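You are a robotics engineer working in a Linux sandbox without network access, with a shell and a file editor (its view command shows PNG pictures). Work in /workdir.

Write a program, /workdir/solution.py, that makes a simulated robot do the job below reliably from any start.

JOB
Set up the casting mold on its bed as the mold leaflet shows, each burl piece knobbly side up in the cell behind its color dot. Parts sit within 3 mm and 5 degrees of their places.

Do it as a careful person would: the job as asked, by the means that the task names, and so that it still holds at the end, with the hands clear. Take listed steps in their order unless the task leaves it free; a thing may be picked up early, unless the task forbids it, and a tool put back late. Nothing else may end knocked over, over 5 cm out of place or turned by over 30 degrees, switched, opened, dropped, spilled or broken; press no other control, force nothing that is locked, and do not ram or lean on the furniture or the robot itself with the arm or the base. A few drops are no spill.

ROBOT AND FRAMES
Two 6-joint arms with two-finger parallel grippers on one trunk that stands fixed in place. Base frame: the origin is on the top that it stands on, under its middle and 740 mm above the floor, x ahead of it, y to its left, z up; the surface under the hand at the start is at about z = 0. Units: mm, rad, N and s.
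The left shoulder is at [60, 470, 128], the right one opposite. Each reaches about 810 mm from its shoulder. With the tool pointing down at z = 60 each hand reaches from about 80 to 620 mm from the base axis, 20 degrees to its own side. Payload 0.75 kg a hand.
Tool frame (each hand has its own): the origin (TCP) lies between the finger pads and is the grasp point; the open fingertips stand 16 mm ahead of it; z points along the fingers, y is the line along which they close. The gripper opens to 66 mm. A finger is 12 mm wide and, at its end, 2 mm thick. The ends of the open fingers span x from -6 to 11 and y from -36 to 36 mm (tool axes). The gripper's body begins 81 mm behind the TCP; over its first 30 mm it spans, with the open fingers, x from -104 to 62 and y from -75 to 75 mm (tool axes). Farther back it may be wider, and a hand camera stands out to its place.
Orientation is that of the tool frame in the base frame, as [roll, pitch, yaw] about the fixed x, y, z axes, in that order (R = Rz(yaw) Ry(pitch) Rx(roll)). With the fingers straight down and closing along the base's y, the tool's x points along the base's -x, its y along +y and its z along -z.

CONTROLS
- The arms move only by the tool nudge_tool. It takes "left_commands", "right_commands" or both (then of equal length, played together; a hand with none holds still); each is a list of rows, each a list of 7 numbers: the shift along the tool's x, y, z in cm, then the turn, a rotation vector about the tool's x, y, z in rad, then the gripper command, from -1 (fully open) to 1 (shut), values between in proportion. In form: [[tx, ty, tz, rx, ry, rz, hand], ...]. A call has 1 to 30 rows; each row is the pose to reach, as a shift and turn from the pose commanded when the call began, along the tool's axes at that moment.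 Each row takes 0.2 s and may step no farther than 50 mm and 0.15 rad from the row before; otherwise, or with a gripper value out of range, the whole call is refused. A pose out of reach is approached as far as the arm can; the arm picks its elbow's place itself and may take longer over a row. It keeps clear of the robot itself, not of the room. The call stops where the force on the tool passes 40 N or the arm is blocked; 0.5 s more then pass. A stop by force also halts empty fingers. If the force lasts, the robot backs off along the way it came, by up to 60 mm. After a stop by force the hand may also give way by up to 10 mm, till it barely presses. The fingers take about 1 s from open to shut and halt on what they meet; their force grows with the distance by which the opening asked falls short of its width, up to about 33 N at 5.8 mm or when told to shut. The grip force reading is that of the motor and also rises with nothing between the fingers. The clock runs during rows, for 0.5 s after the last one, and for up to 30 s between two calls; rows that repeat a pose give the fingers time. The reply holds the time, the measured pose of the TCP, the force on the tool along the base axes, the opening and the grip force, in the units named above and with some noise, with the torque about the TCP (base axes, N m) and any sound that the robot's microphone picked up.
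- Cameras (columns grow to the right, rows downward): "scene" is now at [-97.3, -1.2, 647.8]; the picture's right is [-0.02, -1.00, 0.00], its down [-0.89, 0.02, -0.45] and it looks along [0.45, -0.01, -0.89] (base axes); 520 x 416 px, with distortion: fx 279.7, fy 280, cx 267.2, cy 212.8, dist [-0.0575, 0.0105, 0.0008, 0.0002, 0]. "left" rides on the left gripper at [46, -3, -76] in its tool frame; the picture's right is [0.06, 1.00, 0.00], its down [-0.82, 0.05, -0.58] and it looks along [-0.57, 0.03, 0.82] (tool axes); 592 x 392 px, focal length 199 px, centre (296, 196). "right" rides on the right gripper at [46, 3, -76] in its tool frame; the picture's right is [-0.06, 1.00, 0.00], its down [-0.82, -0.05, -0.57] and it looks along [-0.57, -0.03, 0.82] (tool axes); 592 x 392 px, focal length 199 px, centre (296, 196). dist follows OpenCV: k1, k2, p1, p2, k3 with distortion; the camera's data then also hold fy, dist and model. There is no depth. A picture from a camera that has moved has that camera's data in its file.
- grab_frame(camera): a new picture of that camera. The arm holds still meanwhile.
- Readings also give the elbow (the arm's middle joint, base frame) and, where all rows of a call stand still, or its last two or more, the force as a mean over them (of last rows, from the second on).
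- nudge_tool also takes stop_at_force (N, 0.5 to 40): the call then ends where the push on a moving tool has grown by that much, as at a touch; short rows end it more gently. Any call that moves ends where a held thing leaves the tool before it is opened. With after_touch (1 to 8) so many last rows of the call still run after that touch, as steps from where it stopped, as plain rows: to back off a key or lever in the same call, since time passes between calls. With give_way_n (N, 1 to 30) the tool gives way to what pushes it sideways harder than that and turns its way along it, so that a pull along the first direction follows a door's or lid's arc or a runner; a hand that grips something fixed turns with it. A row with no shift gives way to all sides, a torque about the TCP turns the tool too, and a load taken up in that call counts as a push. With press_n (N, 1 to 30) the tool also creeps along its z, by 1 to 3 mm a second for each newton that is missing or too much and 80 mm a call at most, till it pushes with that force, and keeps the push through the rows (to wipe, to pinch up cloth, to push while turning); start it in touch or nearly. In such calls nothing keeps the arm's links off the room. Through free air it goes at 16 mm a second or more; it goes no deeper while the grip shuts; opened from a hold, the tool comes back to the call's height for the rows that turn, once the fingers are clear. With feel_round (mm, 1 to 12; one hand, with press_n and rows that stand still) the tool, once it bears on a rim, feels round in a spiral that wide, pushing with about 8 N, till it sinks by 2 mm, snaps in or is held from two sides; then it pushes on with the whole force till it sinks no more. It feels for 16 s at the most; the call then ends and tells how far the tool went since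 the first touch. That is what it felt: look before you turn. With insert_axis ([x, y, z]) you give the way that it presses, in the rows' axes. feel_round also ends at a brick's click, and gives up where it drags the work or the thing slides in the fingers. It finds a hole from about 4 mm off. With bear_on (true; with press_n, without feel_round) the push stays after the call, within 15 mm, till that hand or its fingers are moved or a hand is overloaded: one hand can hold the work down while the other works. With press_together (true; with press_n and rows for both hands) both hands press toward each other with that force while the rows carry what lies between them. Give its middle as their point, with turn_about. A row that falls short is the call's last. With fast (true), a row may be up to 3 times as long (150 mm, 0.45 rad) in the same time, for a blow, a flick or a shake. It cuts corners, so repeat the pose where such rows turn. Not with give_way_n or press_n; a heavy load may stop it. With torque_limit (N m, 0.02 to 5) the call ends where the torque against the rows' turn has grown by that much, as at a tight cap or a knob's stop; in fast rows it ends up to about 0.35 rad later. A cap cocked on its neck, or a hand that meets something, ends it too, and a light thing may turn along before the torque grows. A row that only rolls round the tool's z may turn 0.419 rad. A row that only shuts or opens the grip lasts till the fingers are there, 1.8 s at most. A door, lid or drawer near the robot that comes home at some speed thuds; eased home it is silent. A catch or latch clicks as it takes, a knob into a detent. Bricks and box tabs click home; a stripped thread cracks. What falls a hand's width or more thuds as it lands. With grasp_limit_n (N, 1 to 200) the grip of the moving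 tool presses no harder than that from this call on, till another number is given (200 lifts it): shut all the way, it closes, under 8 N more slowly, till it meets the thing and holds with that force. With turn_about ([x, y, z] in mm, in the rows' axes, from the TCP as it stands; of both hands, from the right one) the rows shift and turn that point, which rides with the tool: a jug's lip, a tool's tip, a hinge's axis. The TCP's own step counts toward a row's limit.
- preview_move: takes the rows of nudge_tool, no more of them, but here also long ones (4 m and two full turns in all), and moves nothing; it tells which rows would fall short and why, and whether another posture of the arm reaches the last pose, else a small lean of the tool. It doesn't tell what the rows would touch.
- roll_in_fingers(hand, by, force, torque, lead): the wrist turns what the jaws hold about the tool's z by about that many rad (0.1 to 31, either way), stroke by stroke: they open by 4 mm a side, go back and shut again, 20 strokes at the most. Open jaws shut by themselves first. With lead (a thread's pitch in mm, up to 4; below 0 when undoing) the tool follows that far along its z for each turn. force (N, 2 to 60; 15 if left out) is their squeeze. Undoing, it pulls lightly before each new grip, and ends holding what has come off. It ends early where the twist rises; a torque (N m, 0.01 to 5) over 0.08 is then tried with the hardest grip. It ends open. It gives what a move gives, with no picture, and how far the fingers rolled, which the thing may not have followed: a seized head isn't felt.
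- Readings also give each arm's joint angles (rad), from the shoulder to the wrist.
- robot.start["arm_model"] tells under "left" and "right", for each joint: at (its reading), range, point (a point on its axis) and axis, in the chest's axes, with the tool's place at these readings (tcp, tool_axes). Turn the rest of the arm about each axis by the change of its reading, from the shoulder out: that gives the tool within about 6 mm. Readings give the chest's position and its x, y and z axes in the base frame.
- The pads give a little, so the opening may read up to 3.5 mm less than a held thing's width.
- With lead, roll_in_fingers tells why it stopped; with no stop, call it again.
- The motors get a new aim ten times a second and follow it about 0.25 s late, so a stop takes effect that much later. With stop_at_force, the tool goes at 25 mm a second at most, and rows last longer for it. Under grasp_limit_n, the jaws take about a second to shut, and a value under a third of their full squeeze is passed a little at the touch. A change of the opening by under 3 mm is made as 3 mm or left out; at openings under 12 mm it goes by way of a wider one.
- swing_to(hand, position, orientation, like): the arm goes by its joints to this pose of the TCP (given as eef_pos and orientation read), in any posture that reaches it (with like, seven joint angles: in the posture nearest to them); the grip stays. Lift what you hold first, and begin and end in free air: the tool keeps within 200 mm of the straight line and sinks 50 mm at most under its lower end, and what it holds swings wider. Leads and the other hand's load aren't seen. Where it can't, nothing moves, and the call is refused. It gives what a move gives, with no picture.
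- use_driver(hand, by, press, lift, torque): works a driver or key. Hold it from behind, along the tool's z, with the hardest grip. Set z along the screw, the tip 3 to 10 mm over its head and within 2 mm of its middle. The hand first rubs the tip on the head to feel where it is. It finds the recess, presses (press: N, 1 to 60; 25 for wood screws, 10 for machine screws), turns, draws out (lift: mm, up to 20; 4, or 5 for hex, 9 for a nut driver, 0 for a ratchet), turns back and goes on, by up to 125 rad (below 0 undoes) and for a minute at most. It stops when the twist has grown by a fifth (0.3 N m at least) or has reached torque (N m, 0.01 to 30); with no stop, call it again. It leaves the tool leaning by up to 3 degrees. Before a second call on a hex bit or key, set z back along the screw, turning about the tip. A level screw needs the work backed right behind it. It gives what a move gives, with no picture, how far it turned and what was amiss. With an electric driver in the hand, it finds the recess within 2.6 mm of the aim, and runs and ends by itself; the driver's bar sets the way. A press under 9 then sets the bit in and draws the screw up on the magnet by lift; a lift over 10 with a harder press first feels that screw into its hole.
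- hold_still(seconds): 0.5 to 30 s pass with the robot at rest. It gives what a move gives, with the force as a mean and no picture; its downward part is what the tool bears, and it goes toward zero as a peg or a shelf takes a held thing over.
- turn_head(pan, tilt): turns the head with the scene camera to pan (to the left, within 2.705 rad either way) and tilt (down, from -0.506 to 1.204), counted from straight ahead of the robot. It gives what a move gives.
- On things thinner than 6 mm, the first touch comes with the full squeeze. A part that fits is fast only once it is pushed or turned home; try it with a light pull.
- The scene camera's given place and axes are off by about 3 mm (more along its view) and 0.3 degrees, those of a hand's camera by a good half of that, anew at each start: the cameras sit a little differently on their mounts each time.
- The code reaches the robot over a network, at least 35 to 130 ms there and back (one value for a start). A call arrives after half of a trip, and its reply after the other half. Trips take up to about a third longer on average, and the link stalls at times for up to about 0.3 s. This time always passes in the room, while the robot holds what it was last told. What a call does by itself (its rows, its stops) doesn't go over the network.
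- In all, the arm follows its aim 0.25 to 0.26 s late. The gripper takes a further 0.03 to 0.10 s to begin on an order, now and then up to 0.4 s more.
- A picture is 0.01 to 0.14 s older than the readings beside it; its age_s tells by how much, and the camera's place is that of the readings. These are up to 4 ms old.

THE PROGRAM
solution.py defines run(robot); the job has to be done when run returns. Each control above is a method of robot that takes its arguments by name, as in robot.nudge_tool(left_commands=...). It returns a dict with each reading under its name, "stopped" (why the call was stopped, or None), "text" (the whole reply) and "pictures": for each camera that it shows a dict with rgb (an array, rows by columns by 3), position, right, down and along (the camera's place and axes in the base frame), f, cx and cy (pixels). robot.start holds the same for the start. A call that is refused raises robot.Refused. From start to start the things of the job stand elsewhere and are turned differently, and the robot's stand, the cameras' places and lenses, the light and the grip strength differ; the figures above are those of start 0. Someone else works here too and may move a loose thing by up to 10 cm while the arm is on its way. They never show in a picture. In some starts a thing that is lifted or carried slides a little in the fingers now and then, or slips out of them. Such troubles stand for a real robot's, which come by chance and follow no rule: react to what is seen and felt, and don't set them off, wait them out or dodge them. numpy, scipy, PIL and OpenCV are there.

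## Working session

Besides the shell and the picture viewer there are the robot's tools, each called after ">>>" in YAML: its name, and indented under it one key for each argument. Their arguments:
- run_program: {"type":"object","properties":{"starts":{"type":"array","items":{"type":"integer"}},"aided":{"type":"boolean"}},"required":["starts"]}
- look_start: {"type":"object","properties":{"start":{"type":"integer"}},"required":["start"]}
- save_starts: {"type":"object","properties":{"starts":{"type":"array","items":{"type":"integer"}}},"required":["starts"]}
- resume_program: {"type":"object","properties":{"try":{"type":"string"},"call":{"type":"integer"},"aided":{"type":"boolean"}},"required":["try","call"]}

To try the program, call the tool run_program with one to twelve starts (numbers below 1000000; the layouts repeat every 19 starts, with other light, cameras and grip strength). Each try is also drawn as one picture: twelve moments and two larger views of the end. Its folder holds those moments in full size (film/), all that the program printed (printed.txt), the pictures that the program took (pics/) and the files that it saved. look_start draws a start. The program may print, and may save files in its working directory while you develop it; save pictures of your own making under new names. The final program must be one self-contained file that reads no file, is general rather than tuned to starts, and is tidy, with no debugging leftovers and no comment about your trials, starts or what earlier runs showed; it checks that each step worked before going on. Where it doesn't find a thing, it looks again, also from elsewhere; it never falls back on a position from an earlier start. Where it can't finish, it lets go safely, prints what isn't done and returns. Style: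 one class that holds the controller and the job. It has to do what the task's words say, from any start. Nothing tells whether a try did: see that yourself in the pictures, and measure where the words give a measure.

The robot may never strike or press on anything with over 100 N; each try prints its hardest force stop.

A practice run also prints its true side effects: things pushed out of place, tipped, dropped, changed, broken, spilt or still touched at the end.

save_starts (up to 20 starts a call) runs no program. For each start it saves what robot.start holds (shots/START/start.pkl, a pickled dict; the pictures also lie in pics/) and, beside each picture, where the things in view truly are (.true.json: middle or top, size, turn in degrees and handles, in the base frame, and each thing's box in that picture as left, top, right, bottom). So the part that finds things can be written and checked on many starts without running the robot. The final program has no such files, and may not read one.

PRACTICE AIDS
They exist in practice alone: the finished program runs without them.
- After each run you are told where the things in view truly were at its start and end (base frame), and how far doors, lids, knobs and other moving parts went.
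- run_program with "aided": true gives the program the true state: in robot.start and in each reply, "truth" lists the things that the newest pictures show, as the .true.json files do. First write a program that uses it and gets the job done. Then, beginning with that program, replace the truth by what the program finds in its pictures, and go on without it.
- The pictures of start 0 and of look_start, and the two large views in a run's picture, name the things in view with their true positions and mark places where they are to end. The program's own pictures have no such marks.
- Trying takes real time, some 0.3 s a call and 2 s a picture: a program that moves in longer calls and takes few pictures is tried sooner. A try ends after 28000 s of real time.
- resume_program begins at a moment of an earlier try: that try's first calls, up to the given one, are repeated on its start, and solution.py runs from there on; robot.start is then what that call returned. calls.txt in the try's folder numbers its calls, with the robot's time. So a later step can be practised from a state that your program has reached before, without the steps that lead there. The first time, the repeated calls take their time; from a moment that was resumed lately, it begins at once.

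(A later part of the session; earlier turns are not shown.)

```bash
cd /workdir && sed -n 1,540p src/c_job.py
```

```text
# ------------------------------------------------------------------ the job

LEAN = .17  # by how much a part is leant as it enters its seat
CELL_REACH = 13  # how deep the fingers may go between the walls, which yield a little
CELL_OPENING = 3.2  # and by how much they open there
TOUCH, PRESS = 2.5, 7  # the pushes (N) that tell a touch and that bring a part home
MOST_SPLAY = 3.5  # by how much the walls' tops may part
TURNS_AS_MM = np.array([1, 1, 1, 200, 200, 200])  # weighs a twist
PATIENCE = 16  # after so many troubles the job is given up

# How far below its top a standing part is gripped, and at which places along it, the best first.
GRIPS = {'wall': (26, (0, -38, 38, -68, 68)), 'divider': (21, (5,)), 'burl': (11, (0,)),
         'yoke': (13, (12, -14, 38, -38))}
GRIP_LEANS = np.radians((0, 10, 20, 30, 42, -12, -24, -38))


def alike(shape, frame):
    """The poses of an upright shape that look the same as this one."""
    return [frame] if shape is WALL else [frame, frame @ turn(z=PI)]


def slides_at(seat, goal):
    """The seat's ways to slide in, along the x and y of a part at this pose."""
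    return (seat.slides @ goal[:3, :2]).round()


def leaning(shape, slide):
    """The turn that dips the edge of a part that leads as it slides this way."""
    return turn(-LEAN * slide[1], 2 * slide[0] / shape.size[0])


class Trouble(Exception):
    """A step did not work."""


class MoldSetter:
    """The controller of both arms, and the job that they do."""

    def __init__(self, robot):
        self.robot = robot
        self.arms = [self.make_arm(name) for name in HANDS]
        self.note(robot.start)
        self.bed = None
        self.seats = []
        self.parts = [Record(shape=shape, pose=None, guesses=[], seat=None)
                      for shape in (WALL, WALL, *[DIVIDER] * 4, *BURLS.values(), YOKE, YOKE)]
        self.leaflets = []
        self.scene = None
        self.decoys = []
        self.troubles = 0

    # -------------------------------------------------------------- moving

    def make_arm(self, name):
        start = self.robot.start
        reading = self.read_pose(start, name)
        shoulder = np.add(start['arm_model'][name]['point'][1], start['chest position'])
        return Record(name=name, shoulder=shoulder, command=reading, reading=reading,
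                      errors=np.zeros(len(ARM_SIGMAS)), spread=np.diag(ARM_SIGMAS ** 2),
                      last_look=reading, lag=np.array([0, -.012, -.005, 0, 0, 0]),
                      heading=np.zeros(6), grip=-1.0, held=None, hold=None, width=0,
                      drags=[2], parked=False, learnt=False)

    @staticmethod
    def read_pose(reply, name):
        rotation = Rotation.from_euler('xyz', reply[name + '_orientation']).as_matrix()
        return pose(reply[name + '_eef_pos'], rotation)

    def note(self, reply):
        for arm in self.arms:
            arm.reading = self.read_pose(reply, arm.name)
            arm.tool = true_tool(arm, arm.reading)
            arm.gap = reply[arm.name + '_finger_gap']
            arm.push = reply[arm.name + '_wrist_force'][2]
            if arm.held:
                arm.held.pose = arm.tool @ arm.hold

    def play(self, arm, commands, **options):
        """Send the tool's command through these poses."""
        path = [arm.command]
        for command in commands:
            start, step = path[-1], offset(command, path[-1])
            count = int(max(np.linalg.norm(step[:3]) / 48, np.linalg.norm(step[3:]) / .145)) + 1
            path += [motion(step * (k + 1) / count, start[:3, 3]) @ start for k in range(count)]
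        for first in range(1, len(path), 30):
            steps = [offset(inverse(arm.command) @ command, np.eye(4))
                     for command in path[first:first + 30]]
            rows = [[*(step[:3] / 10).tolist(), *step[3:].tolist(), arm.grip] for step in steps]
            try:
                reply = self.robot.nudge_tool(**{arm.name + '_commands': rows}, **options)
            except self.robot.Refused as refusal:
                raise Trouble(f'a move was refused: {refusal}')
            arm.command = arm.command @ motion(steps[-1])
            self.note(reply)
            if 'out of reach' in reply['text']:
                arm.command = tool_pose(arm.shoulder, joint_angles(arm.shoulder, arm.reading) + arm.lag)
            if reply['stopped']:
                arm.command, arm.heading = arm.reading, np.zeros(6)
                raise Trouble(f'the {arm.name} arm stopped: {reply["stopped"]}')
            if arm.held and arm.gap < arm.width - 4:
                raise Trouble(f'the {arm.held.shape.kind} has slipped out')

    @staticmethod
    def path(arm, start, goal, stride):
        """Poses along a straight line, with the wrist turning as its joints allow."""
        first, last = (joint_angles(arm.shoulder, end) for end in (start, goal))
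        way = goal[:3, 3] - start[:3, 3]
        count = int(max(np.linalg.norm(way) / stride, np.abs(last - first).max() / .12)) + 1
        return [pose(start[:3, 3] + share * way,
                     tool_pose(arm.shoulder, first + share * (last - first))[:3, :3])
                for share in np.arange(1, count + 1) / count]

    def go(self, arm, goal, stride=30):
        """Move the tool through free air, allowing for the joints' sag and friction."""
        commands, previous = [], joint_angles(arm.shoulder, arm.reading)
        for waypoint in self.path(arm, arm.reading, reading_for(arm, goal), stride):
            angles = joint_angles(arm.shoulder, waypoint)
            moving = np.abs(angles - previous) > .12 * FRICTION_LAG + 3e-4
            arm.heading = np.where(moving, np.sign(angles - previous), arm.heading)
            commands.append(tool_pose(arm.shoulder, angles + arm.lag + FRICTION_LAG * arm.heading))
            previous = angles
        arm.parked = False
        self.play(arm, commands)
        behind = joint_angles(arm.shoulder, arm.command) - joint_angles(arm.shoulder, arm.reading)
        arm.lag = np.clip(behind - FRICTION_LAG * arm.heading, -.07, .07)

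    def creep(self, arm, *twists, pivot=(0, 0, 0)):
        """Add small twists to the command, one after the other, gently."""
        now, commands = joint_angles(arm.shoulder, arm.reading), []
        angles = joint_angles(arm.shoulder, arm.command)
        for twist in twists:
            goal = reading_for(arm, motion(twist, pivot) @ arm.tool)
            change = joint_angles(arm.shoulder, goal) - now
            count = 3 + int(np.abs(change).max() / .02)
            commands += [tool_pose(arm.shoulder, angles + change * (k + 1) / count)
                         for k in range(count)]
            angles = angles + change
        self.play(arm, commands + commands[-1:] * 2)

    def reach(self, arm, goal, within=1.5, tries=5, stride=30):
        """Go to a pose in free air and correct till the tool is there."""
        for _ in range(tries):
            self.go(arm, goal, stride)
            miss = offset(goal, arm.tool)
            if np.linalg.norm(miss * (1, 1, .6, 100, 100, 100)) < within:
                return
        if np.linalg.norm(miss[:3]) > within + 4:
            raise Trouble(f'the {arm.name} arm does not get to its goal')

    @staticmethod
    def outline(arm):
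        """Points on the hand and on what it holds, in the tool's frame."""
        held = [carry(arm.hold, arm.held.shape.corners)] if arm.held else []
        return np.vstack([hand_points(arm.gap), *held])

    def lowest(self, arm, tool):
        return carry(tool, self.outline(arm))[:, 2].min()

    def rise(self, arm):
        """Straight up, till everything on the table is passed over."""
        missing = TRAVEL_HEIGHT - self.lowest(arm, arm.tool)
        if missing > 12:
            self.go(arm, raised(arm.tool, missing), stride=12)

    def cross(self, arm, goal):
        """Up and across to a pose, or to over it, by a way that keeps off the leaflets."""
        self.rise(arm)
        goal = raised(goal, max(TRAVEL_HEIGHT - self.lowest(arm, goal), 0))
        points = self.outline(arm)
        enough = min(30, *(self.room(carry(end, points)) - 3 for end in (arm.tool, goal)))
        direct = self.path(arm, arm.tool, goal, 20)
        routes = [[goal]] + [[shift(x) @ direct[int(share * len(direct))], goal]
                             for x in (-40, 40, -80, 80, -120, -160) for share in (.5, .25, .75)]

        def room_along(route):
            return min(enough, *(self.room(carry(tool, points))
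                                 for start, end in zip([arm.tool] + route, route)
                                 for tool in self.path(arm, start, end, 20)))
        if room_along(routes[0]) < enough:
            routes = [max(routes, key=room_along)]
        for waypoint in routes[0]:
            self.go(arm, waypoint)

    def travel(self, arm, goal, within=3):
        """Up, across and down to a pose, with the other arm out of the way."""
        for other in self.arms:
            if other is not arm and not other.held:
                self.park(other)
        across = offset(goal, arm.tool)
        if np.hypot(*across[:2]) > 12 or np.linalg.norm(across[3:]) > .2:
            self.cross(arm, goal)
        self.reach(arm, goal, within, stride=15)

    def park(self, arm):
        if not arm.parked:
            self.cross(arm, shift(240, 500 * np.sign(arm.shoulder[1]), 170) @ DOWN)
            arm.parked = True

    def set_gap(self, arm, gap):
        grip = float(np.clip(1 - gap / (FULL_GAP / 2), -1, 1))
        if abs(grip - arm.grip) > .01:
            arm.grip = grip
            self.play(arm, [arm.command] * 2)

    # -------------------------------------------------------------- seeing

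    def bodies(self):
        return [self.bed] + [part for part in self.parts if part.pose is not None]

    def floor_at(self, spots):
        """The height of what a thing would stand on at these spots."""
        local = np.abs(carry(inverse(self.bed.pose), spots) - BED.middle)
        return np.where((local[:, :2] < BED.size[:2] / 2).all(1), BED_TOP, 0)

    def on_bed(self, frame):
        return self.floor_at(frame[None, :3, 3])[0] > 0

    def scene_view(self, pan=0):
        self.robot.turn_head(pan=pan, tilt=1.05)
        return make_view(self.robot.grab_frame(camera='scene')['pictures']['scene'])

    def survey(self):
        """Find the bed, the leaflets and the loose parts with the scene camera.

        It sees little of what is in the mold, so parts on the bed keep their last poses.
        """
        for arm in self.arms:
            self.park(arm)
        self.scene = self.scene_view()
        self.leaflets = find_leaflets(self.scene)[1]
        for pan in (0, .3, -.3):
            found = find_bed(self.scene_view(pan) if pan else self.scene)
            if found or self.bed:
                break
        else:
            raise Trouble('the bed is not in sight')
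        if not self.bed or found and np.abs(offset(found.pose, self.bed.pose) * TURNS_AS_MM).max() > 12:
            self.set_bed(found)
        for part in self.parts:
            if part.pose is not None and not self.on_bed(part.pose):
                part.pose = None
        self.spot_missing(self.scene, least=.3)

    def set_bed(self, bed):
        """Begin anew with the bed where it is now; what is seated on it has moved along."""
        seats = self.make_seats(bed)
        for old, new in zip(self.seats, seats):
            if old.part:
                old.part.pose = bed.pose @ inverse(self.bed.pose) @ old.part.pose
                new.part, old.part.seat = old.part, new
        self.bed, self.seats = bed, seats
        for arm in self.arms:
            arm.learnt = False

    def spot_missing(self, view, least):
        """Look for the parts whose places are not known, in what nothing else explains."""
        taken = find_leaflets(view)[0] | (view.clear < .5)
        for body in self.decoys + self.bodies()[1:]:
            taken |= cv2.dilate(silhouette(view, body), np.ones((3, 3)))
        for x, y, radius, _ in BED.dots:
            (dot,), (depth,) = project(view, carry(self.bed.pose, [(x, y, BED_TOP)]))
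            cv2.circle(taken, np.int32(dot.clip(-5e3, 5e3).round()).tolist(),
                       int(radius * view.focal[0] / max(depth, 50)), 1, -1)
        for part in self.parts:
            if part.pose is None:
                self.spot(part, view, paint_map(view, part.shape.colour) * (1 - taken), least)
                if part.pose is not None:
                    taken |= cv2.dilate(silhouette(view, part), np.ones((3, 3)))

    def spot(self, part, view, paint, least):
        """Find a loose part roughly by its top, with a guess for each way that it may rest there.

        A find counts if at least this share of the part's edges is in the picture.
        """
        shape = part.shape
        wood = cv2.blur(hue_map(view, WOOD), (17, 17)) * (shape is DIVIDER)
        prior = spread((5, 5, .01, 1e-4, 1e-4, 4 / shape.size[0]))

        def floor(spots):
            racked = sample(wood, project(view, spots * (1, 1, 0))[0][None])[0] > .2
            return np.maximum(self.floor_at(spots), RACK_FLOOR * racked)

        def matches(among):
            found = [search_top(view, paint, among, shape, rest, floor)
                     for rest in (UPRIGHT, LYING, ON_END)[:2 + (shape.kind == 'burl')]]
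            return sorted(found, key=lambda match: -match.score - .15 * stands(match.pose))
        for _ in range(3):
            seeds = seeds_in(view, paint)
            best = matches(seeds)[0] if len(seeds) else None
            if not best or best.score < .2:
                return
            spots = at_height(view, seeds, 30)
            near = np.linalg.norm(spots - spots[best.seed], axis=1) < 25
            fits = [self.fit_part(view, part, match.pose, prior) for match in matches(seeds[near])]
            if max(fit.share for fit in fits) > least:
                part.pose, part.guesses = fits[0].pose, [fit.pose for fit in fits]
                return
            paint = paint * (1 - silhouette(view, Record(shape=shape, pose=best.pose)))

    @staticmethod
    def make_seats(bed):
        """The places of the parts in the leaflet's order, each with its depth and its ways to slide in.

        Walls slide outward, which leaves the dividers the most room.
        """
        def seat(name, shape, x, y, z, yaw, depth, slides=((1, 0), (-1, 0))):
            return Record(name=name, shape=shape, part=None, depth=depth,
                          slides=slides @ bed.pose[:3, :2].T,
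                          pose=bed.pose @ shift(x, y, z) @ turn(z=yaw))
        top = GROOVE_FLOOR + WALL_HEIGHT
        notch = GROOVE_FLOOR + NOTCH_FLOOR
        walls = [seat(f'{name} wall', WALL, 0, side * WALL_Y, GROOVE_FLOOR, yaw,
                      BED_TOP - GROOVE_FLOOR, [(1, side)])
                 for name, side, yaw in (('near', -1, 0), ('far', 1, PI))]
        dividers = [seat(f'divider {k + 1}', DIVIDER, x, 0, BED_TOP, PI / 2, top - BED_TOP)
                    for k, x in enumerate(SLOT_X)]
        burls = [seat(f'{dye} burl piece', BURLS[dye], x, 0, BED_TOP, PI / 2, top - BED_TOP, [(0, 0)])
                 for x, _, _, dye in bed.shape.dots]
        yokes = [seat(f'{name} yoke', YOKE, x, 0, notch - YOKE_LEG, PI / 2, top - notch)
                 for name, x in (('left', -NOTCH_X), ('right', NOTCH_X))]
        return walls + dividers + burls + yokes

    def look(self, arm):
        """Take a picture with a hand's camera, and calibrate the arm on the mold in it."""
        view = make_view(self.robot.grab_frame(camera=arm.name)['pictures'][arm.name])
        mask_fingers(view, arm.gap)
        kept = np.exp(-np.linalg.norm(offset(arm.reading, arm.last_look) * TURNS_AS_MM)
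                      / 150 - .02)
        arm.last_look = arm.reading
        arm.errors[LOCAL] *= kept
        arm.spread[LOCAL] *= kept
        arm.spread[:, LOCAL] *= kept
        arm.spread[LOCAL, LOCAL] += np.diag(ARM_SIGMAS[LOCAL] ** 2) * (1 - kept ** 2)
        self.place_camera(arm, view)
        view.agreement = self.calibrate(arm, view)
        return view

    @staticmethod
    def place_camera(arm, view):
        view.camera = true_camera(arm, arm.reading)
        arm.tool = true_tool(arm, arm.reading)
        if arm.held:
            arm.held.pose = arm.tool @ arm.hold

    def calibrate(self, arm, view):
        """Update the arm's errors from the bed and the seated parts, as a Kalman filter does."""
        nudges = np.diag(ARM_SIGMAS * .01)
        gain = np.array([offset(true_camera(arm, arm.reading, arm.errors + nudge), view.camera)
                         for nudge in nudges]).T / np.diag(nudges)
        prior = gain @ arm.spread @ gain.T
        fixed = [self.bed] + [p for p in self.parts if p.seat and p.shape.kind in ('wall', 'divider')]
        fit = align(view, fixed, self.bodies(), view.camera[:3, 3], prior, noise=1)
        if fit.matched < 50 or fit.share < .5:
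            return 0
        blend = arm.spread @ gain.T @ np.linalg.inv(prior)
        arm.errors = arm.errors - blend @ fit.twist
        arm.spread = arm.spread - blend @ (prior - fit.spread) @ blend.T
        self.place_camera(arm, view)
        return fit.share

    def fit_part(self, view, part, guess, prior, pivot=None, blind=False):
        """The pose near the guess at which the part fits the picture best."""
        trial = Record(shape=part.shape, pose=guess)
        if part.shape.kind == 'burl':
            view = stencil(view, part.shape)
        pivot = carry(guess, part.shape.middle) if pivot is None else pivot
        others = [body for body in self.bodies() if body is not part]
        fit = align(view, [trial], [trial] + others, pivot, prior, blind=blind)
        fit.pose = motion(fit.twist, pivot) @ guess
        return fit

    def fit_twice(self, view, part, guess, priors, lowest=-np.inf, **options):
        """Fit with a tight prior and with a wide one, which counts only if it is clearly better."""
        tight, wide = (self.fit_part(view, part, guess, prior, **options) for prior in priors)
        better = wide.matched > 1.08 * tight.matched + 3 and wide.share > tight.share + .04
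        return wide if better and wide.pose[2, 3] > lowest else tight

    def measure_held(self, arm, view):
        """Update the held part's pose in the tool. It can slide down and swing between the pads."""
        part = arm.held
        view = Record(**{**vars(view), 'clear': np.ones_like(view.clear)})
        level = np.cross(arm.tool[:3, 1], (0, 0, 1))
        level /= np.linalg.norm(level)
        pads = pose(rotation=np.c_[level, arm.tool[:3, 1], np.cross(level, arm.tool[:3, 1])])
        swing = .006 if part.shape.kind == 'burl' else .06
        priors = (spread((.5, .2, .4, .002, .006, .003), pads),
                  spread((1.5, .2, 5, .002, swing, .003), pads))
        fit = self.fit_twice(view, part, part.pose, priors, pivot=arm.tool[:3, 3],
                             blind=part.shape.kind in ('divider', 'yoke'))
        if fit.share > .3:
            part.pose, arm.hold = fit.pose, inverse(arm.tool) @ fit.pose
        return fit.share > .3

    def suppositions(self, part):
        """Ever wilder sets of poses that a loose part may have, each with the sigmas to fit by."""
        shape, guesses = part.shape, part.guesses or [part.pose]
        level = []
        for guess in guesses:
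            rolls = (0,) if shape is DIVIDER else range(4) if abs(guess[2, 0]) > .7 else (0, 2)
            level += [guess @ about_middle(shape, turn(x=roll * PI / 2) @ turn(z=yaw))
                      for roll in rolls for yaw in ((0, PI) if shape is WALL else (0,))]
        yaw = 7 / shape.size[0]
        yield level, (6, 6, .2, .003, .003, yaw)
        sightline = self.scene.camera[:3, 3] - part.pose[:3, 3]
        heights = (0, 12, 40) if self.on_bed(part.pose) else (0, 12)
        yield ([pose(sightline * height / sightline[2]) @ guess
                for guess in level for height in heights], (7, 7, 5, .1, .1, yaw))
        yield ([guess @ about_middle(shape, turn(x=roll))
                for guess in guesses for roll in (-1, -.5, .5, 1)], (9, 9, 7, .15, .15, yaw))

    def identify(self, view, part):
        """Measure how a loose part rests, starting from its guesses. True if it is in the picture."""
        def merit(fit):
            return fit.cover * (1 - .1 * (fit.pose[2, 2] < -.7)) - fit.extent / 2
        best = None
        good, poor = (.65, .4) if part.shape.kind == 'burl' else (.8, .5)
        for guesses, sigmas in self.suppositions(part):
            fit = max((self.fit_part(view, part, guess, spread(sigmas)) for guess in guesses), key=merit)
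            if best is None or merit(fit) > max(merit(best), 0) + .1 * best.cover + 4:
                best = fit
            if best.share > good and best.matched > 60:
                break
        if best.share < poor or best.matched < 15:
            return False
        part.pose, part.guesses = best.pose, []
        if (part.shape is DIVIDER and part.pose[2, 2] < 0
                or part.shape.kind == 'burl' and is_reversed(view, part, self.bodies())):
            part.pose = part.pose @ about_middle(part.shape, turn(x=PI))
        return True

    # -------------------------------------------------------------- planning

    @staticmethod
    def grasps(shape, rest, shared):
        """Ways to hold a resting part from above: the tool's pose in its frame, the width, a cost.

        A shared grasp leaves room for the other hand.
        """
        depth, places = GRIPS[shape.kind]
        placed = resting(shape, rest)
        ends = carry(placed, shape.boxes[0].T if shape is YOKE else shape.corners)
        size = np.ptp(ends, axis=0)
        tips = inverse(placed) @ shift(*ends.mean(0)[:2], ends[:, 2].max() - min(depth, size[2] - 2.5))
        grasps = []
        for quarter in range(4):
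            length, width = np.roll(size[:2], quarter)
            if width > (50 if shared else 60):
                continue
            aside = min(.28 * length, 26)
            for lean, place in product(GRIP_LEANS, (aside, -aside) if shared else places):
                tool = (tips @ turn(z=quarter * PI / 2) @ shift(x=-place) @ turn(y=-lean)
                        @ DOWN @ shift(z=-FINGERTIP))
                cost = ((12 if lean < 0 else 5) * abs(lean) + 200 * max(abs(lean) - .53, 0)
                        + (0 if shared else abs(place - places[0]) ** 3 / 8000))
                grasps.append(Record(tool=tool, width=width, opening=min(width + 24, FULL_GAP), cost=cost))
        return grasps

    @staticmethod
    def grasping(part, grasp):
        """The tool's pose for a grasp. It follows the part's tilt only so far."""
        tool = part.pose @ grasp.tool
        axis = np.cross(part.pose[:3, :3] @ rest_of(part.pose)[2, :3], (0, 0, 1))
        righting = axis * max(tilt_of(part.pose) - .3, 0) / (np.linalg.norm(axis) + 1e-9)
        return motion(np.r_[0, 0, 0, righting], carry(tool, (0, 0, FINGERTIP / 2))) @ tool

    def strain(self, arm, tool):
        """The cost of working at this pose and of hovering over it."""
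        cost = 0
        for each in (tool, raised(tool, 75)):
            angles = joint_angles(arm.shoulder, each)
            stretch = np.linalg.norm(wrist_of(arm.shoulder, each))
            if stretch > 588 or (angles < JOINT_LOW).any() or (angles > JOINT_HIGH).any():
                return np.inf
            cost += max(stretch - 500, 0) ** 2 / 800 + max(280 - stretch, 0) ** 2 / 400
        return cost

    def room(self, points):
        """The least distance from these points to the camera's pole and the leaflets."""
        least = np.hypot(points[:, 0], points[:, 1]).min() - 35
        for first, last in self.leaflets:
            length = np.linalg.norm(last - first)
            along = (last - first) / length
            ahead = np.array([-along[1], along[0]]) * np.sign(-along[1])
            before = .33 * points[:, 2] - (points[:, :2] - first) @ ahead
            beside = np.abs((points[:, :2] - (first + last) / 2) @ along) - length / 2
            least = min(least, np.maximum(before, beside).min())
        return least

    def crowding(self, tool, gap, part):
        """The cost of how near the hand comes to other things at this pose."""
        points = carry(tool, hand_points(gap))
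        low = points[points[:, 2] < max(90, points[:, 2].min() + 1)]
        near = min([distances(low, body).min() for body in self.bodies() if body is not part
                    and np.linalg.norm(body.pose[:3, 3] - tool[:3, 3]) < 230] + [low[:, 2].min()])
        room = self.room(points)
        if near < 0 or room < 0:
            return np.inf
        return 60 / (near + 2) + max(35 - room, 0) ** 2 / 30 + 10 * max(8 - room, 0)

    def costs(self, part, tools, gaps):
        """For each arm, the cost of working on the part at each of these poses and openings."""
        costs = np.array([[self.strain(arm, tool) for tool in tools] for arm in self.arms])
        for k in np.flatnonzero(np.isfinite(costs).any(0)):
            costs[:, k] += self.crowding(tools[k], gaps[k], part)
        return costs

    def pick_costs(self, part, grasps, frame):
        """A trouble may have come from the grasp, so after troubles others get their chance."""
        chance = np.random.default_rng(self.troubles).uniform(0, min(2 * self.troubles, 12), len(grasps))
        there = Record(pose=frame)
        return chance + [grasp.cost for grasp in grasps] + self.costs(
            part, [self.grasping(there, grasp) for grasp in grasps], [grasp.opening for grasp in grasps])

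    def put_costs(self, part, grasps, frame):
        return self.costs(part, [frame @ grasp.tool for grasp in grasps], [grasp.width for grasp in grasps])

    def seat_costs(self, part, grasps, seat, goal):
        costs = self.put_costs(part, grasps, raised(goal, 12 * (seat.shape.kind == 'burl')))
        entering = [[min(self.strain(arm, goal @ leaning(seat.shape, slide) @ grasp.tool)
                         for slide in slides_at(seat, goal)) for grasp in grasps] for arm in self.arms]
        return costs + np.minimum(entering, 100) / 3

    def cheapest(self, plans, grasps):
        """Of plans that are given as costs, part, seat and goal, the best one, with its arm and grasp."""
        costs, part, seat, goal = min(plans, key=lambda plan: plan[0].min())
        hand, index = np.unravel_index(costs.argmin(), costs.shape)
        return Record(arm=self.arms[hand], grasp=grasps[index], part=part, seat=seat, goal=goal,
                      cost=costs.min())

    def plan(self, parts, seats):
        """The cheapest way to bring one of these parts to one of these seats, or nearer to it."""
        standing = [part for part in parts if stands(part.pose)]
        if not standing:
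            part = parts[self.troubles % len(parts)]
            grasps = self.grasps(part.shape, rest_of(part.pose), shared=True)
            return self.cheapest([(self.pick_costs(part, grasps, part.pose), part, None, None)], grasps)
        grasps = self.grasps(seats[0].shape, UPRIGHT, shared=False)
        picks = [(self.pick_costs(part, grasps, part.pose), part) for part in standing]
```

```bash
cd /workdir && sed -n 541,1080p src/c_job.py
```

```text
        handiest_pick, handiest = min(picks, key=lambda item: item[0].min())
        puts = [(self.seat_costs(handiest, grasps, seat, goal), seat, goal)
                for seat in seats for goal in alike(seat.shape, seat.pose)]
        plans = [(pick + put, part, seat, goal) for pick, part in picks for put, seat, goal in puts]
        if min(costs.min() for costs, *_ in plans) > 70:
            best_put = np.min([put for put, *_ in puts], axis=0)
            for spot in self.free_spots(handiest, UPRIGHT, 24):
                costs = handiest_pick + self.put_costs(handiest, grasps, spot)
                if np.isfinite(costs.min()):
                    onward = (self.pick_costs(handiest, grasps, spot) + best_put).min()
                    plans.append((costs + onward + 10, handiest, None, spot))
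        return self.cheapest(plans, grasps)

    def free_spots(self, part, rest, count):
        """Poses for the resting part on bare mat, first those that both arms reach best."""
        bare = np.float32(np.linalg.norm(hue(self.scene.image) - hue(MAT), axis=2) < .2)
        half = np.abs(rest[:2, :3]) @ part.shape.size / 2 + 14
        patch = np.array([(x, y, 0) for x in np.linspace(-half[0], half[0], 13)
                          for y in np.linspace(-half[1], half[1], 7)])
        others = [body for body in self.bodies() if body is not part]
        draws = np.random.default_rng(self.troubles).uniform((90, -350, 0), (480, 350, 2 * PI), (2000, 3))
        spots = []
        for x, y, yaw in sorted(draws, key=lambda draw: np.hypot(draw[0] - 60, 470 + abs(draw[1]))):
            points = carry(shift(x, y) @ turn(z=yaw), patch)
            if (len(spots) < count and self.room(points) > 35
                    and sample(bare, project(self.scene, points)[0][None]).mean() > .93
                    and all(distances(points + (0, 0, 5), body).min() > 0 for body in others)):
                spots.append(shift(x, y) @ turn(z=yaw) @ resting(part.shape, rest))
        return spots

    def meeting(self, giver, taker):
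        """The best pose of the held part for a hand-over, and the grasp of the hand that takes it.

        The hands meet in a V, and the taking one comes from what is to be the part's top.
        """
        part, side = giver.held, np.sign(giver.shoulder[1])
        giving = inverse(giver.hold)
        choices = [(np.inf, None, None)]
        for grasp in self.grasps(part.shape, UPRIGHT if abs(giving[2, 2]) < .7 else LYING, shared=True):
            hands = ((giver, giving, hand_points(giver.gap)), (taker, grasp.tool, hand_points(FULL_GAP)))
            apart = cdist(*(carry(tool, points) for _, tool, points in hands)).min()
            if apart < 8:
                continue
            axes = Rotation.align_vectors([(0, -side, -1), (0, side, -1)],
                                          [giving[:3, 2], grasp.tool[:3, 2]])[0].as_matrix()
            for x, y, yaw in product((190, 250, 310), (-170, 0, 170), (-.5, 0, .5)):
                frame = shift(x, y, 150) @ turn(z=yaw) @ pose(-axes @ part.shape.middle, axes)
                cost = 200 / apart + grasp.cost + 4 * abs(yaw) + 5 * self.on_bed(frame)
                cost += sum(self.strain(arm, frame @ tool) + self.crowding(frame @ tool, FULL_GAP, part)
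                            for arm, tool, _ in hands)
                choices.append((cost, frame, grasp))
        _, frame, grasp = min(choices, key=lambda choice: choice[0])
        if grasp is None:
            raise Trouble(f'there is no way to hand the {part.shape.kind} over')
        return frame, grasp

    # -------------------------------------------------------------- handling

    def viewpoint(self, arm, x, y, z, yaw, lean):
        """A pose over the bed, on the arm's side of it, drawn back till the arm has room."""
        side = np.sign(arm.shoulder[1])
        tool = (pose(self.bed.pose[:3, 3] + (x, side * y, z)) @ turn(z=side * np.radians(yaw))
                @ turn(y=-np.radians(lean)) @ DOWN)
        for _ in range(40):
            if self.room(carry(tool, hand_points(FULL_GAP))) < 35 and tool[0, 3] > 150:
                tool = shift(x=-6) @ tool
            elif np.linalg.norm(wrist_of(arm.shoulder, tool)) > 555:
                tool = shift(y=6 * side) @ tool
        return tool

    def learn_arm(self, arm):
        """Calibrate an arm on views of the bed from several poses."""
        views = [(-30, 120, 200, 0, 0), (0, 110, 130, -70, 15), (-50, 40, 130, 0, 0),
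                 (-30, 70, 150, 50, 0), (-60, 20, 170, 0, 15)]
        self.set_gap(arm, FULL_GAP)
        for first in range(3):
            arm.errors, arm.spread = np.zeros(len(ARM_SIGMAS)), np.diag(ARM_SIGMAS ** 2)
            shares = []
            for spot in np.roll(views, first, axis=0):
                self.travel(arm, self.viewpoint(arm, *spot), within=15)
                shares.append(self.look(arm).agreement)
            if sorted(shares)[1] > .55:
                arm.learnt = True
                return
        raise Trouble(f'the {arm.name} camera does not see the bed')

    def look_from(self, arm, goal, within):
        self.travel(arm, goal, within)
        self.set_gap(arm, FULL_GAP)
        return self.look(arm)

    def search(self, shape):
        """Look for a missing part from elsewhere: with the hands, and with the head turned."""
        def views():
            for aside in (40, 200, 330):
                for arm in self.arms:
                    yield self.look_from(arm, self.viewpoint(arm, -20, aside, 210, 0, 0), 15)
                    self.park(arm)
                    if aside == 40:
                        yield self.scene_view(.45 * np.sign(arm.shoulder[1]))
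        for view in views():
            self.spot_missing(view, least=.55)
            if self.loose(shape):
                return
        self.decoys = []
        raise Trouble(f'no loose {shape.kind} is in sight')

    def lose(self, part, why):
        """Forget where a part is, and pass over that place when it is next looked for."""
        self.decoys.append(Record(shape=part.shape, pose=part.pose))
        part.pose = None
        raise Trouble(why)

    def inspect(self, plan):
        """Hover over the plan's part and measure it, from two places if need be. Gives the arm."""
        arm, part = plan.arm, plan.part
        hover = raised(self.grasping(part, plan.grasp), 55)
        if not np.isfinite(plan.cost):
            arm = min(self.arms, key=lambda arm: np.linalg.norm(arm.shoulder - part.pose[:3, 3]))
            x, y, _ = part.pose[:3, 3] - self.bed.pose[:3, 3]
            hover = self.viewpoint(arm, x - 30, y * np.sign(arm.shoulder[1]), 110, 0, 0)
        if not (self.identify(self.look_from(arm, hover, 5), part)
                or self.identify(self.look_from(arm, self.beside(arm, hover), 5), part)):
            self.lose(part, f'the {part.shape.kind} is not where it was seen')
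        return arm

    def beside(self, arm, tool):
        """A pose a little higher and to the roomier side, for a slanting view."""
        def ease(side):
            return min(self.room(carry(side, hand_points(FULL_GAP))), 40) - self.strain(arm, side)
        return max((raised(tool @ shift(y=y), 15) for y in (-40, 40)), key=ease)

    def take(self, arm, part, grasp):
        """Lower the fingers round the part, shut them and lift it."""
        before = self.grasping(part, grasp)
        above = carry(part.pose, part.shape.corners)[:, 2].max() - carry(before, (0, 0, FINGERTIP))[2] + 10
        found = self.identify(self.look_from(arm, raised(before, above + 8), 3), part)
        if not stands(part.pose):
            grasp = min(self.grasps(part.shape, rest_of(part.pose), shared=True),
                        key=lambda each: np.abs(offset(self.grasping(part, each), before) * TURNS_AS_MM).sum())
        goal = self.grasping(part, grasp)
        if not found or np.linalg.norm(offset(goal, before)[3:]) > .3:
            raise Trouble(f'the {part.shape.kind} is not as it was seen')
        self.set_gap(arm, grasp.opening)
        self.reach(arm, raised(goal, above + 4), within=2.5)
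        if not self.descend(arm, np.eye(4), goal, 0, stride=4):
            if offset(arm.tool, goal)[2] > (above - 10) / 2:
                raise Trouble(f'the fingers met something at the {part.shape.kind}')
            self.creep(arm, (0, 0, self.load(arm) / 3, 0, 0, 0))
        self.grip(arm, part, part.pose, grasp)
        self.go(arm, raised(arm.tool, 14), stride=4)
        self.rise(arm)

    def grip(self, arm, part, frame, grasp):
        """Shut the fingers on the part at this pose. A tilted part may wedge at any width."""
        self.set_gap(arm, 0)
        if abs(arm.gap + 1 - grasp.width) > 4 and (arm.gap < 5 or tilt_of(frame) < .3):
            raise Trouble(f'the fingers missed the {part.shape.kind}')
        # The pads centre and square the part; it keeps its place in their plane.
        planned = inverse(grasp.tool)
        slip = offset(inverse(arm.tool) @ frame, planned) * (1, 0, 1, 0, 1, 0)
        arm.held, arm.hold, arm.width = part, motion(slip, planned[:3, 3]) @ planned, arm.gap

    def back_off(self, arm, gap):
        """Open the fingers and draw them back along their length."""
        arm.held = None
        self.set_gap(arm, gap)
        self.go(arm, arm.tool @ shift(z=-50), stride=6)

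    def hand_over(self, giver):
        """Pass a fallen part to the other hand, which then holds it a quarter turn more upright."""
        part = giver.held
        taker, = (arm for arm in self.arms if arm is not giver)
        frame, grasp = self.meeting(giver, taker)
        self.travel(giver, frame @ inverse(giver.hold), within=6)
        frame = part.pose
        for back, doubt in ((70, 1), (45, .5)):
            view = self.look_from(taker, frame @ grasp.tool @ shift(z=-back), 4)
            fit = self.fit_part(view, part, frame, spread(doubt * np.array([5, 5, 5, .05, .05, .05])))
            if fit.share < .35:
                raise Trouble(f'the {part.shape.kind} is not seen in the other hand')
            frame = fit.pose
        self.reach(taker, frame @ grasp.tool @ shift(z=-35), within=3)
        self.reach(taker, frame @ grasp.tool, within=3, tries=2, stride=6)
        self.grip(taker, part, frame, grasp)
        self.back_off(giver, FULL_GAP)
        return taker

    def put_aside(self, arm):
        """Set the held part on a free spot, in the way that it rests best under the hand."""
        part = arm.held
        spots = self.free_spots(part, rest_of(DOWN @ arm.hold), 80)
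        costs = [self.strain(arm, spot @ inverse(arm.hold)) + rank / 8
                 + self.crowding(raised(spot, 4) @ inverse(arm.hold), arm.gap + 14, part)
                 for rank, spot in enumerate(spots)]
        if not np.isfinite(costs).any():
            raise Trouble(f'there is no free spot for the {part.shape.kind}')
        self.stand_down(arm, spots[np.argmin(costs)])

    def set_down_here(self, arm):
        """As a last resort, lower what is held till it bears on whatever is under it."""
        if arm.held:
            self.descend(arm, np.eye(4), raised(arm.tool, -self.lowest(arm, arm.tool)), 0, stride=4)
            self.let_go(arm, 14)

    def let_go(self, arm, margin):
        """Open the fingers a little and draw them straight up."""
        arm.held = None
        self.set_gap(arm, min(arm.gap + margin, FULL_GAP))
        track = arm.tool
        self.go(arm, raised(track, 18), stride=4)
        self.go(arm, raised(track, 45), stride=8)

    def steer(self, arm, hold, goal, sink):
        """One step of a frame that rides on the tool: sideways toward the goal, and down."""
        now = arm.tool @ hold
        error = offset(goal, now)
        step = .7 * error * (np.abs(error) > (.3, .3, 0, .008, .008, .003))
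        step[2] = -sink
        self.creep(arm, step, pivot=now[:3, 3])

    @staticmethod
    def load(arm):
        """How much harder the arm pushes down than it takes to sink through free air."""
        return arm.push - np.median(arm.drags[-7:])

    def descend(self, arm, hold, goal, height, stride=2):
        """Steer a frame on the tool down to a height over the goal. False if it meets something."""
        for _ in range(50):
            left = offset(arm.tool @ hold, goal)[2] - height
            if left < .6:
                return True
            if self.load(arm) > PRESS:
                break
            before = arm.tool[2, 3]
            self.steer(arm, hold, goal, min(left, stride))
            if before - arm.tool[2, 3] > .6 * stride:
                arm.drags.append(arm.push)
        return False

    def settle(self, arm, force):
        """Lower the held part the last bit, till it bears on something with this force."""
        for _ in range(14):
            if self.load(arm) < force:
                self.creep(arm, (0, 0, -1, 0, 0, 0))

    def aim(self, seat, goal):
        """Where a part has to go, given where the walls stand in their grooves."""
        if seat.shape is WALL:
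            return goal @ shift(y=-.5)
        walls = [wall.part.pose for wall in self.seats[:2]]
        x = carry(inverse(self.bed.pose), goal[:3, 3])[0]
        near, far = carry(walls[0], (x, 0, 44)), carry(walls[1], (-x, 0, 44))
        across = carry(inverse(goal), far)[:2] - carry(inverse(goal), near)[:2]
        middle = np.r_[(near + far)[:2] / 2, goal[2, 3]]
        return pose(middle, goal[:3, :3]) @ turn(z=np.arctan(across[1] / across[0]))

    def measure_walls(self, view):
        for seat in self.seats[:2]:
            if seat.part:
                prior = spread((.3, .3, .15, .004, .001, .002), seat.pose)
                fit = self.fit_part(view, seat.part, seat.part.pose, prior)
                if fit.matched > 40 and fit.share > .5:
                    seat.part.pose = fit.pose

    def splay(self, view):
        """By how much the tops of the two walls are pushed apart."""
        total = 0
        for seat in self.seats[:2]:
            priors = [spread((.3, .3, .15, tilt, .001, .002), seat.pose) for tilt in (.004, .06)]
            fit = self.fit_twice(view, seat.part, seat.part.pose, priors, pivot=seat.pose[:3, 3])
            total -= carry(inverse(seat.part.pose) @ fit.pose, (0, 0, WALL_HEIGHT))[1]
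        return total

    def sight(self, arm):
        """Measure the held part and the walls in one picture."""
        view = self.look(arm)
        self.measure_walls(view)
        return self.measure_held(arm, view) and view.agreement

    def tap_along(self, arm, edge, rim, slide, beyond):
        """Tap a leaning part along the rim that it bears on, till it is in line or sinks.

        Friction holds it while it bears, and also while it is pushed against a side. So it is
        moved between taps, and along each axis only as far as needed.
        """
        def error():
            return offset(np.eye(4), inverse(rim) @ arm.tool @ edge)

        def in_base(twist):
            return np.kron(np.eye(2), rim[:3, :3]) @ twist
        first, asked = error()[:2], np.zeros(2)
        for _ in range(14):
            self.settle(arm, TOUCH)
            way = error()
            spare = asked - (first - way[:2])
            due = (way[:2] * slide + beyond > .2) & (spare * slide < 5)
            if way[2] > 3 or not (due * slide).any():
                break
            step = np.where(slide, due * slide, .6 * way[:2] * (np.abs(spare) < 3))
            asked += step
            self.creep(arm, (0, 0, self.load(arm) / 3 + 2, 0, 0, 0),
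                       in_base(np.r_[step, 0, 0, 0, .6 * way[5]]), np.zeros(6),
                       (0, 0, -2, 0, 0, 0), pivot=rim[:3, 3])
        self.creep(arm, in_base(np.r_[np.clip(spare, -1.5, 1.5) - spare, 0, 0, 0, 0]))

    def feel_in(self, arm, seat, nominal, beyond, aside):
        """Lean the held part so that a lower edge dips into its seat; line it up and right it."""
        leg = YOKE_LEG if seat.shape is YOKE else 0
        slide = min(slides_at(seat, nominal), key=lambda slide: np.linalg.norm(
            wrist_of(arm.shoulder, nominal @ leaning(seat.shape, slide) @ inverse(arm.hold))))

        def edge():
            return arm.hold @ shift(z=leg)

        def rim():
            return raised(self.aim(seat, nominal), seat.depth + leg) @ shift(aside * (not slide[0]))

        def entry():
            return rim() @ shift(*-1.8 * slide) @ leaning(seat.shape, slide)
        self.travel(arm, raised(entry(), leg + 30) @ inverse(edge()))
        self.sight(arm)
        self.reach(arm, raised(entry(), leg + 22) @ inverse(edge()), within=2.5)
        self.descend(arm, edge(), entry(), leg + 12)
        if not self.sight(arm) or not self.descend(arm, edge(), entry(), 1.5, stride=1.5):
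            return False
        self.tap_along(arm, edge(), rim(), slide, beyond)
        for share in (.6, .3, 0, 0):
            self.steer(arm, edge(), rim() @ shift(*.3 * slide) @ leaning(seat.shape, share * slide),
                       np.clip((PRESS - self.load(arm)) / 3, 0, 1.8))
        if offset(rim(), arm.tool @ edge())[2] < 3.5:
            self.settle(arm, PRESS)
        return offset(rim(), arm.tool @ edge())[2] > 3

    def bring_home(self, arm, seat, nominal):
        """Lower a part that has entered its seat. A divider beside its slots pushes the walls apart."""
        if seat.shape is DIVIDER:
            self.descend(arm, arm.hold, self.aim(seat, nominal), seat.depth - 13, stride=3)
            if self.splay(self.look(arm)) > MOST_SPLAY:
                return False
        for _ in range(3):
            goal = self.aim(seat, nominal)
            self.descend(arm, arm.hold, goal, 2, stride=3)
            self.settle(arm, 2 * TOUCH)
            if offset(arm.held.pose, goal)[2] < min(seat.depth / 2, 4):
                return True
            self.creep(arm, (0, 0, self.load(arm) / 3 + 1, 0, 0, 0))
            self.sight(arm)
        return False

    def insert(self, arm, seat, nominal):
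        """Bring the held part into its seat, varying the aim a little from try to try."""
        for aim in ((0, 0), (.4, 0), (0, .9), (0, -.9), (.8, 0), (-.3, 0), (.4, 1.5), (.4, -1.5)):
            if self.feel_in(arm, seat, nominal, *aim) and self.bring_home(arm, seat, nominal):
                return self.let_go(arm, 7 if seat.shape is YOKE else 14)
            self.withdraw(arm, nominal[2, 3] + seat.depth + 4 + YOKE_LEG * (seat.shape is YOKE))
            self.go(arm, raised(arm.tool, 30), stride=8)
        raise Trouble(f'the {seat.name} does not go in')

    def withdraw(self, arm, height):
        """Draw the held part straight up till its foot is at this height, without side pressure."""
        track = arm.held.pose
        for _ in range(25):
            if arm.held.pose[2, 3] < height:
                self.steer(arm, arm.hold, track, -3)

    def lay_in(self, arm, seat, nominal):
        """Lower a burl piece into its cell.

        The fingers do not fit far down beside it. So they let it sink the last bit between them,
        take it again by its top, and set it down in the middle.
        """
        part = arm.held
        self.travel(arm, raised(nominal, seat.depth + 22) @ inverse(arm.hold))
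        self.sight(arm)
        goal = self.aim(seat, nominal)
        self.reach(arm, raised(goal, seat.depth + 14) @ inverse(arm.hold), within=2.5)
        self.descend(arm, arm.hold, goal, seat.depth + 7)
        self.sight(arm)
        tips = carry(inverse(arm.hold), (0, 0, FINGERTIP))[2]
        self.descend(arm, arm.hold, goal, max(seat.depth - CELL_REACH - tips, .5))
        left = offset(part.pose, goal)[2]
        if left > seat.depth - 15:
            raise Trouble(f'the {seat.name} does not go in')
        if left > 2:
            arm.held = None
            self.set_gap(arm, arm.width + CELL_OPENING)
            self.set_gap(arm, 0)
            if arm.gap > arm.width - 2:
                arm.held, arm.hold = part, inverse(arm.tool) @ raised(part.pose, -left)
                self.go(arm, raised(arm.tool, 8), stride=4)
                self.sight(arm)
                self.descend(arm, arm.hold, goal, .5, stride=1.5)
        self.let_go(arm, CELL_OPENING)

    def stand_down(self, arm, spot):
        """Set the held part on the table."""
        self.travel(arm, raised(spot, 30) @ inverse(arm.hold))
        self.measure_held(arm, self.look(arm))
        self.reach(arm, raised(spot, 15) @ inverse(arm.hold), within=2.5)
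        self.descend(arm, arm.hold, spot, 3, stride=3)
        self.settle(arm, TOUCH)
        part = arm.held
        self.let_go(arm, 14)
        part.pose = pose(part.pose[:3, 3] * (1, 1, 0) + (0, 0, spot[2, 3]), spot[:3, :3])

    def is_seated(self, view, part, seat):
        """Whether the picture shows the part in this seat; if so, its pose is updated."""
        goal = min(alike(part.shape, seat.pose), key=lambda goal: np.abs(goal - part.pose).sum())
        burl = part.shape.kind == 'burl'
        sigmas = ([(2, 2, .1, .002, .002, .04), (3, 3, 4, .1, .1, .04)] if burl else
                  [(.7, .7, .2, .005, .003, .01), (1.5, 1.5, 3, .03, .02, .02)])
        priors = [spread(each, goal) for each in sigmas]
        fit = self.fit_twice(view, part, goal, priors, lowest=goal[2, 3] - 1.5)
        error = offset(fit.pose, goal)
        if burl:
            others = [body for body in self.bodies() if body is not part]
            placed = (hue_share(view, Record(shape=part.shape, pose=fit.pose), others) > .6
                      and error[2] < 8 and tilt_of(fit.pose) < .3)
        else:
            placed = np.linalg.norm(error[:3]) < 3 and np.linalg.norm(error[3:]) < .07
        seated = placed and fit.share > .55 and fit.matched > 12
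        if seated:
            part.pose = fit.pose
        return seated

    # -------------------------------------------------------------- the job, step by step

    def loose(self, shape):
        """The loose parts of a shape whose places are known; if some are on the bed, only these."""
        parts = [part for part in self.parts
                 if part.shape is shape and part.seat is None and part.pose is not None]
        return [part for part in parts if self.on_bed(part.pose)] or parts

    def confirm(self, arm, part, seat):
        """Look at a part from one or two places, and count it as seated if it is."""
        spots = [self.beside(arm, arm.tool), arm.tool]
        for spot in reversed(spots) if part.shape.kind == 'burl' else spots:
            view = self.look_from(arm, spot, 8)
            if self.is_seated(view, part, seat) and (part.shape is not DIVIDER
                                                     or self.splay(view) < MOST_SPLAY):
                seat.part, part.seat = part, seat
                return True
        return False

    def advance(self, seats):
        """Bring a part into one of these seats, or one step nearer to that."""
        shape = seats[0].shape
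        if not self.loose(shape):
            self.search(shape)
        plan = self.plan(self.loose(shape), seats)
        arm, part = self.inspect(plan), plan.part
        for seat in seats:
            if np.linalg.norm(offset(part.pose, seat.pose)[:3]) < 8 and self.confirm(arm, part, seat):
                return
        plan = self.plan([part], seats)
        if not np.isfinite(plan.cost):
            self.lose(part, f'there is no way to move the {shape.kind}')
        arm, seat = plan.arm, plan.seat
        self.take(arm, part, plan.grasp)
        if seat:
            (self.lay_in if shape.kind == 'burl' else self.insert)(arm, seat, plan.goal)
            if not self.confirm(arm, part, seat):
                raise Trouble(f'the {seat.name} is not in its seat')
        elif plan.goal is not None:
            self.stand_down(arm, plan.goal)
        elif rest_of(DOWN @ arm.hold) is UPRIGHT or abs(arm.gap + 1 - plan.grasp.width) > 4:
            self.put_aside(arm)
            self.survey()
        else:
            self.put_aside(self.hand_over(arm))

    def check_mold(self):
        """Look the mold over. A part that no view shows in its seat counts as loose again."""
        doubtful = [seat for seat in self.seats if seat.part]
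        for spot, arm in product(((-20, 50, 125, 0, 0), (10, 0, 125, -60, 10)), self.arms):
            if doubtful:
                view = self.look_from(arm, self.viewpoint(arm, *spot), 15)
                doubtful = [seat for seat in doubtful if not self.is_seated(view, seat.part, seat)]
        for seat in doubtful:
            seat.part.seat = seat.part = None
        if doubtful:
            raise Trouble('out of place: ' + ', '.join(seat.name for seat in doubtful))

    def free_hands(self):
        """Draw empty hands away from whatever they are at, and set down what is still held."""
        for arm in self.arms:
            if arm.held and arm.gap < arm.width - 4:
                arm.held.pose = arm.held = None
            if not arm.held and not arm.parked:
                self.back_off(arm, min(max(arm.gap + 4, 20), FULL_GAP))
        for arm in self.arms:
            if arm.held:
                self.withdraw(arm, GROOVE_FLOOR + WALL_HEIGHT)
                self.put_aside(arm)

    def work(self):
        """Take stock, and do what is left of the job in the leaflet's order."""
        if self.troubles:
            self.free_hands()
        self.survey()
        for arm in self.arms[::-1]:
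            if not arm.learnt:
                self.learn_arm(arm)
        self.check_mold()
        for _ in range(4 * len(self.seats)):
            empty = [seat for seat in self.seats if seat.part is None]
            if not empty:
                return self.check_mold()
            self.advance([seat for seat in empty if seat.shape is empty[0].shape])
        raise Trouble('the job does not get on')

    def run(self):
        while self.troubles < PATIENCE:
            try:
                self.work()
                break
            except Trouble as trouble:
                print('Trouble:', trouble)
                self.troubles += 1
        self.finish()

    def finish(self):
        """Let go safely, take the hands away and tell what is not done."""
        steps = [self.free_hands] * 2 if self.troubles == PATIENCE else []
        steps += [partial(step, arm) for step in (self.set_down_here, self.park) for arm in self.arms]
        for step in steps:
            try:
                step()
            except Trouble as trouble:
                print('Trouble:', trouble)
        missing = [seat.name for seat in self.seats if seat.part is None]
        if missing or not self.seats:
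            print('Not done:', ', '.join(missing) or 'the whole mold')
        else:
            print('The mold is set up.')


def run(robot):
    MoldSetter(robot).run()
```

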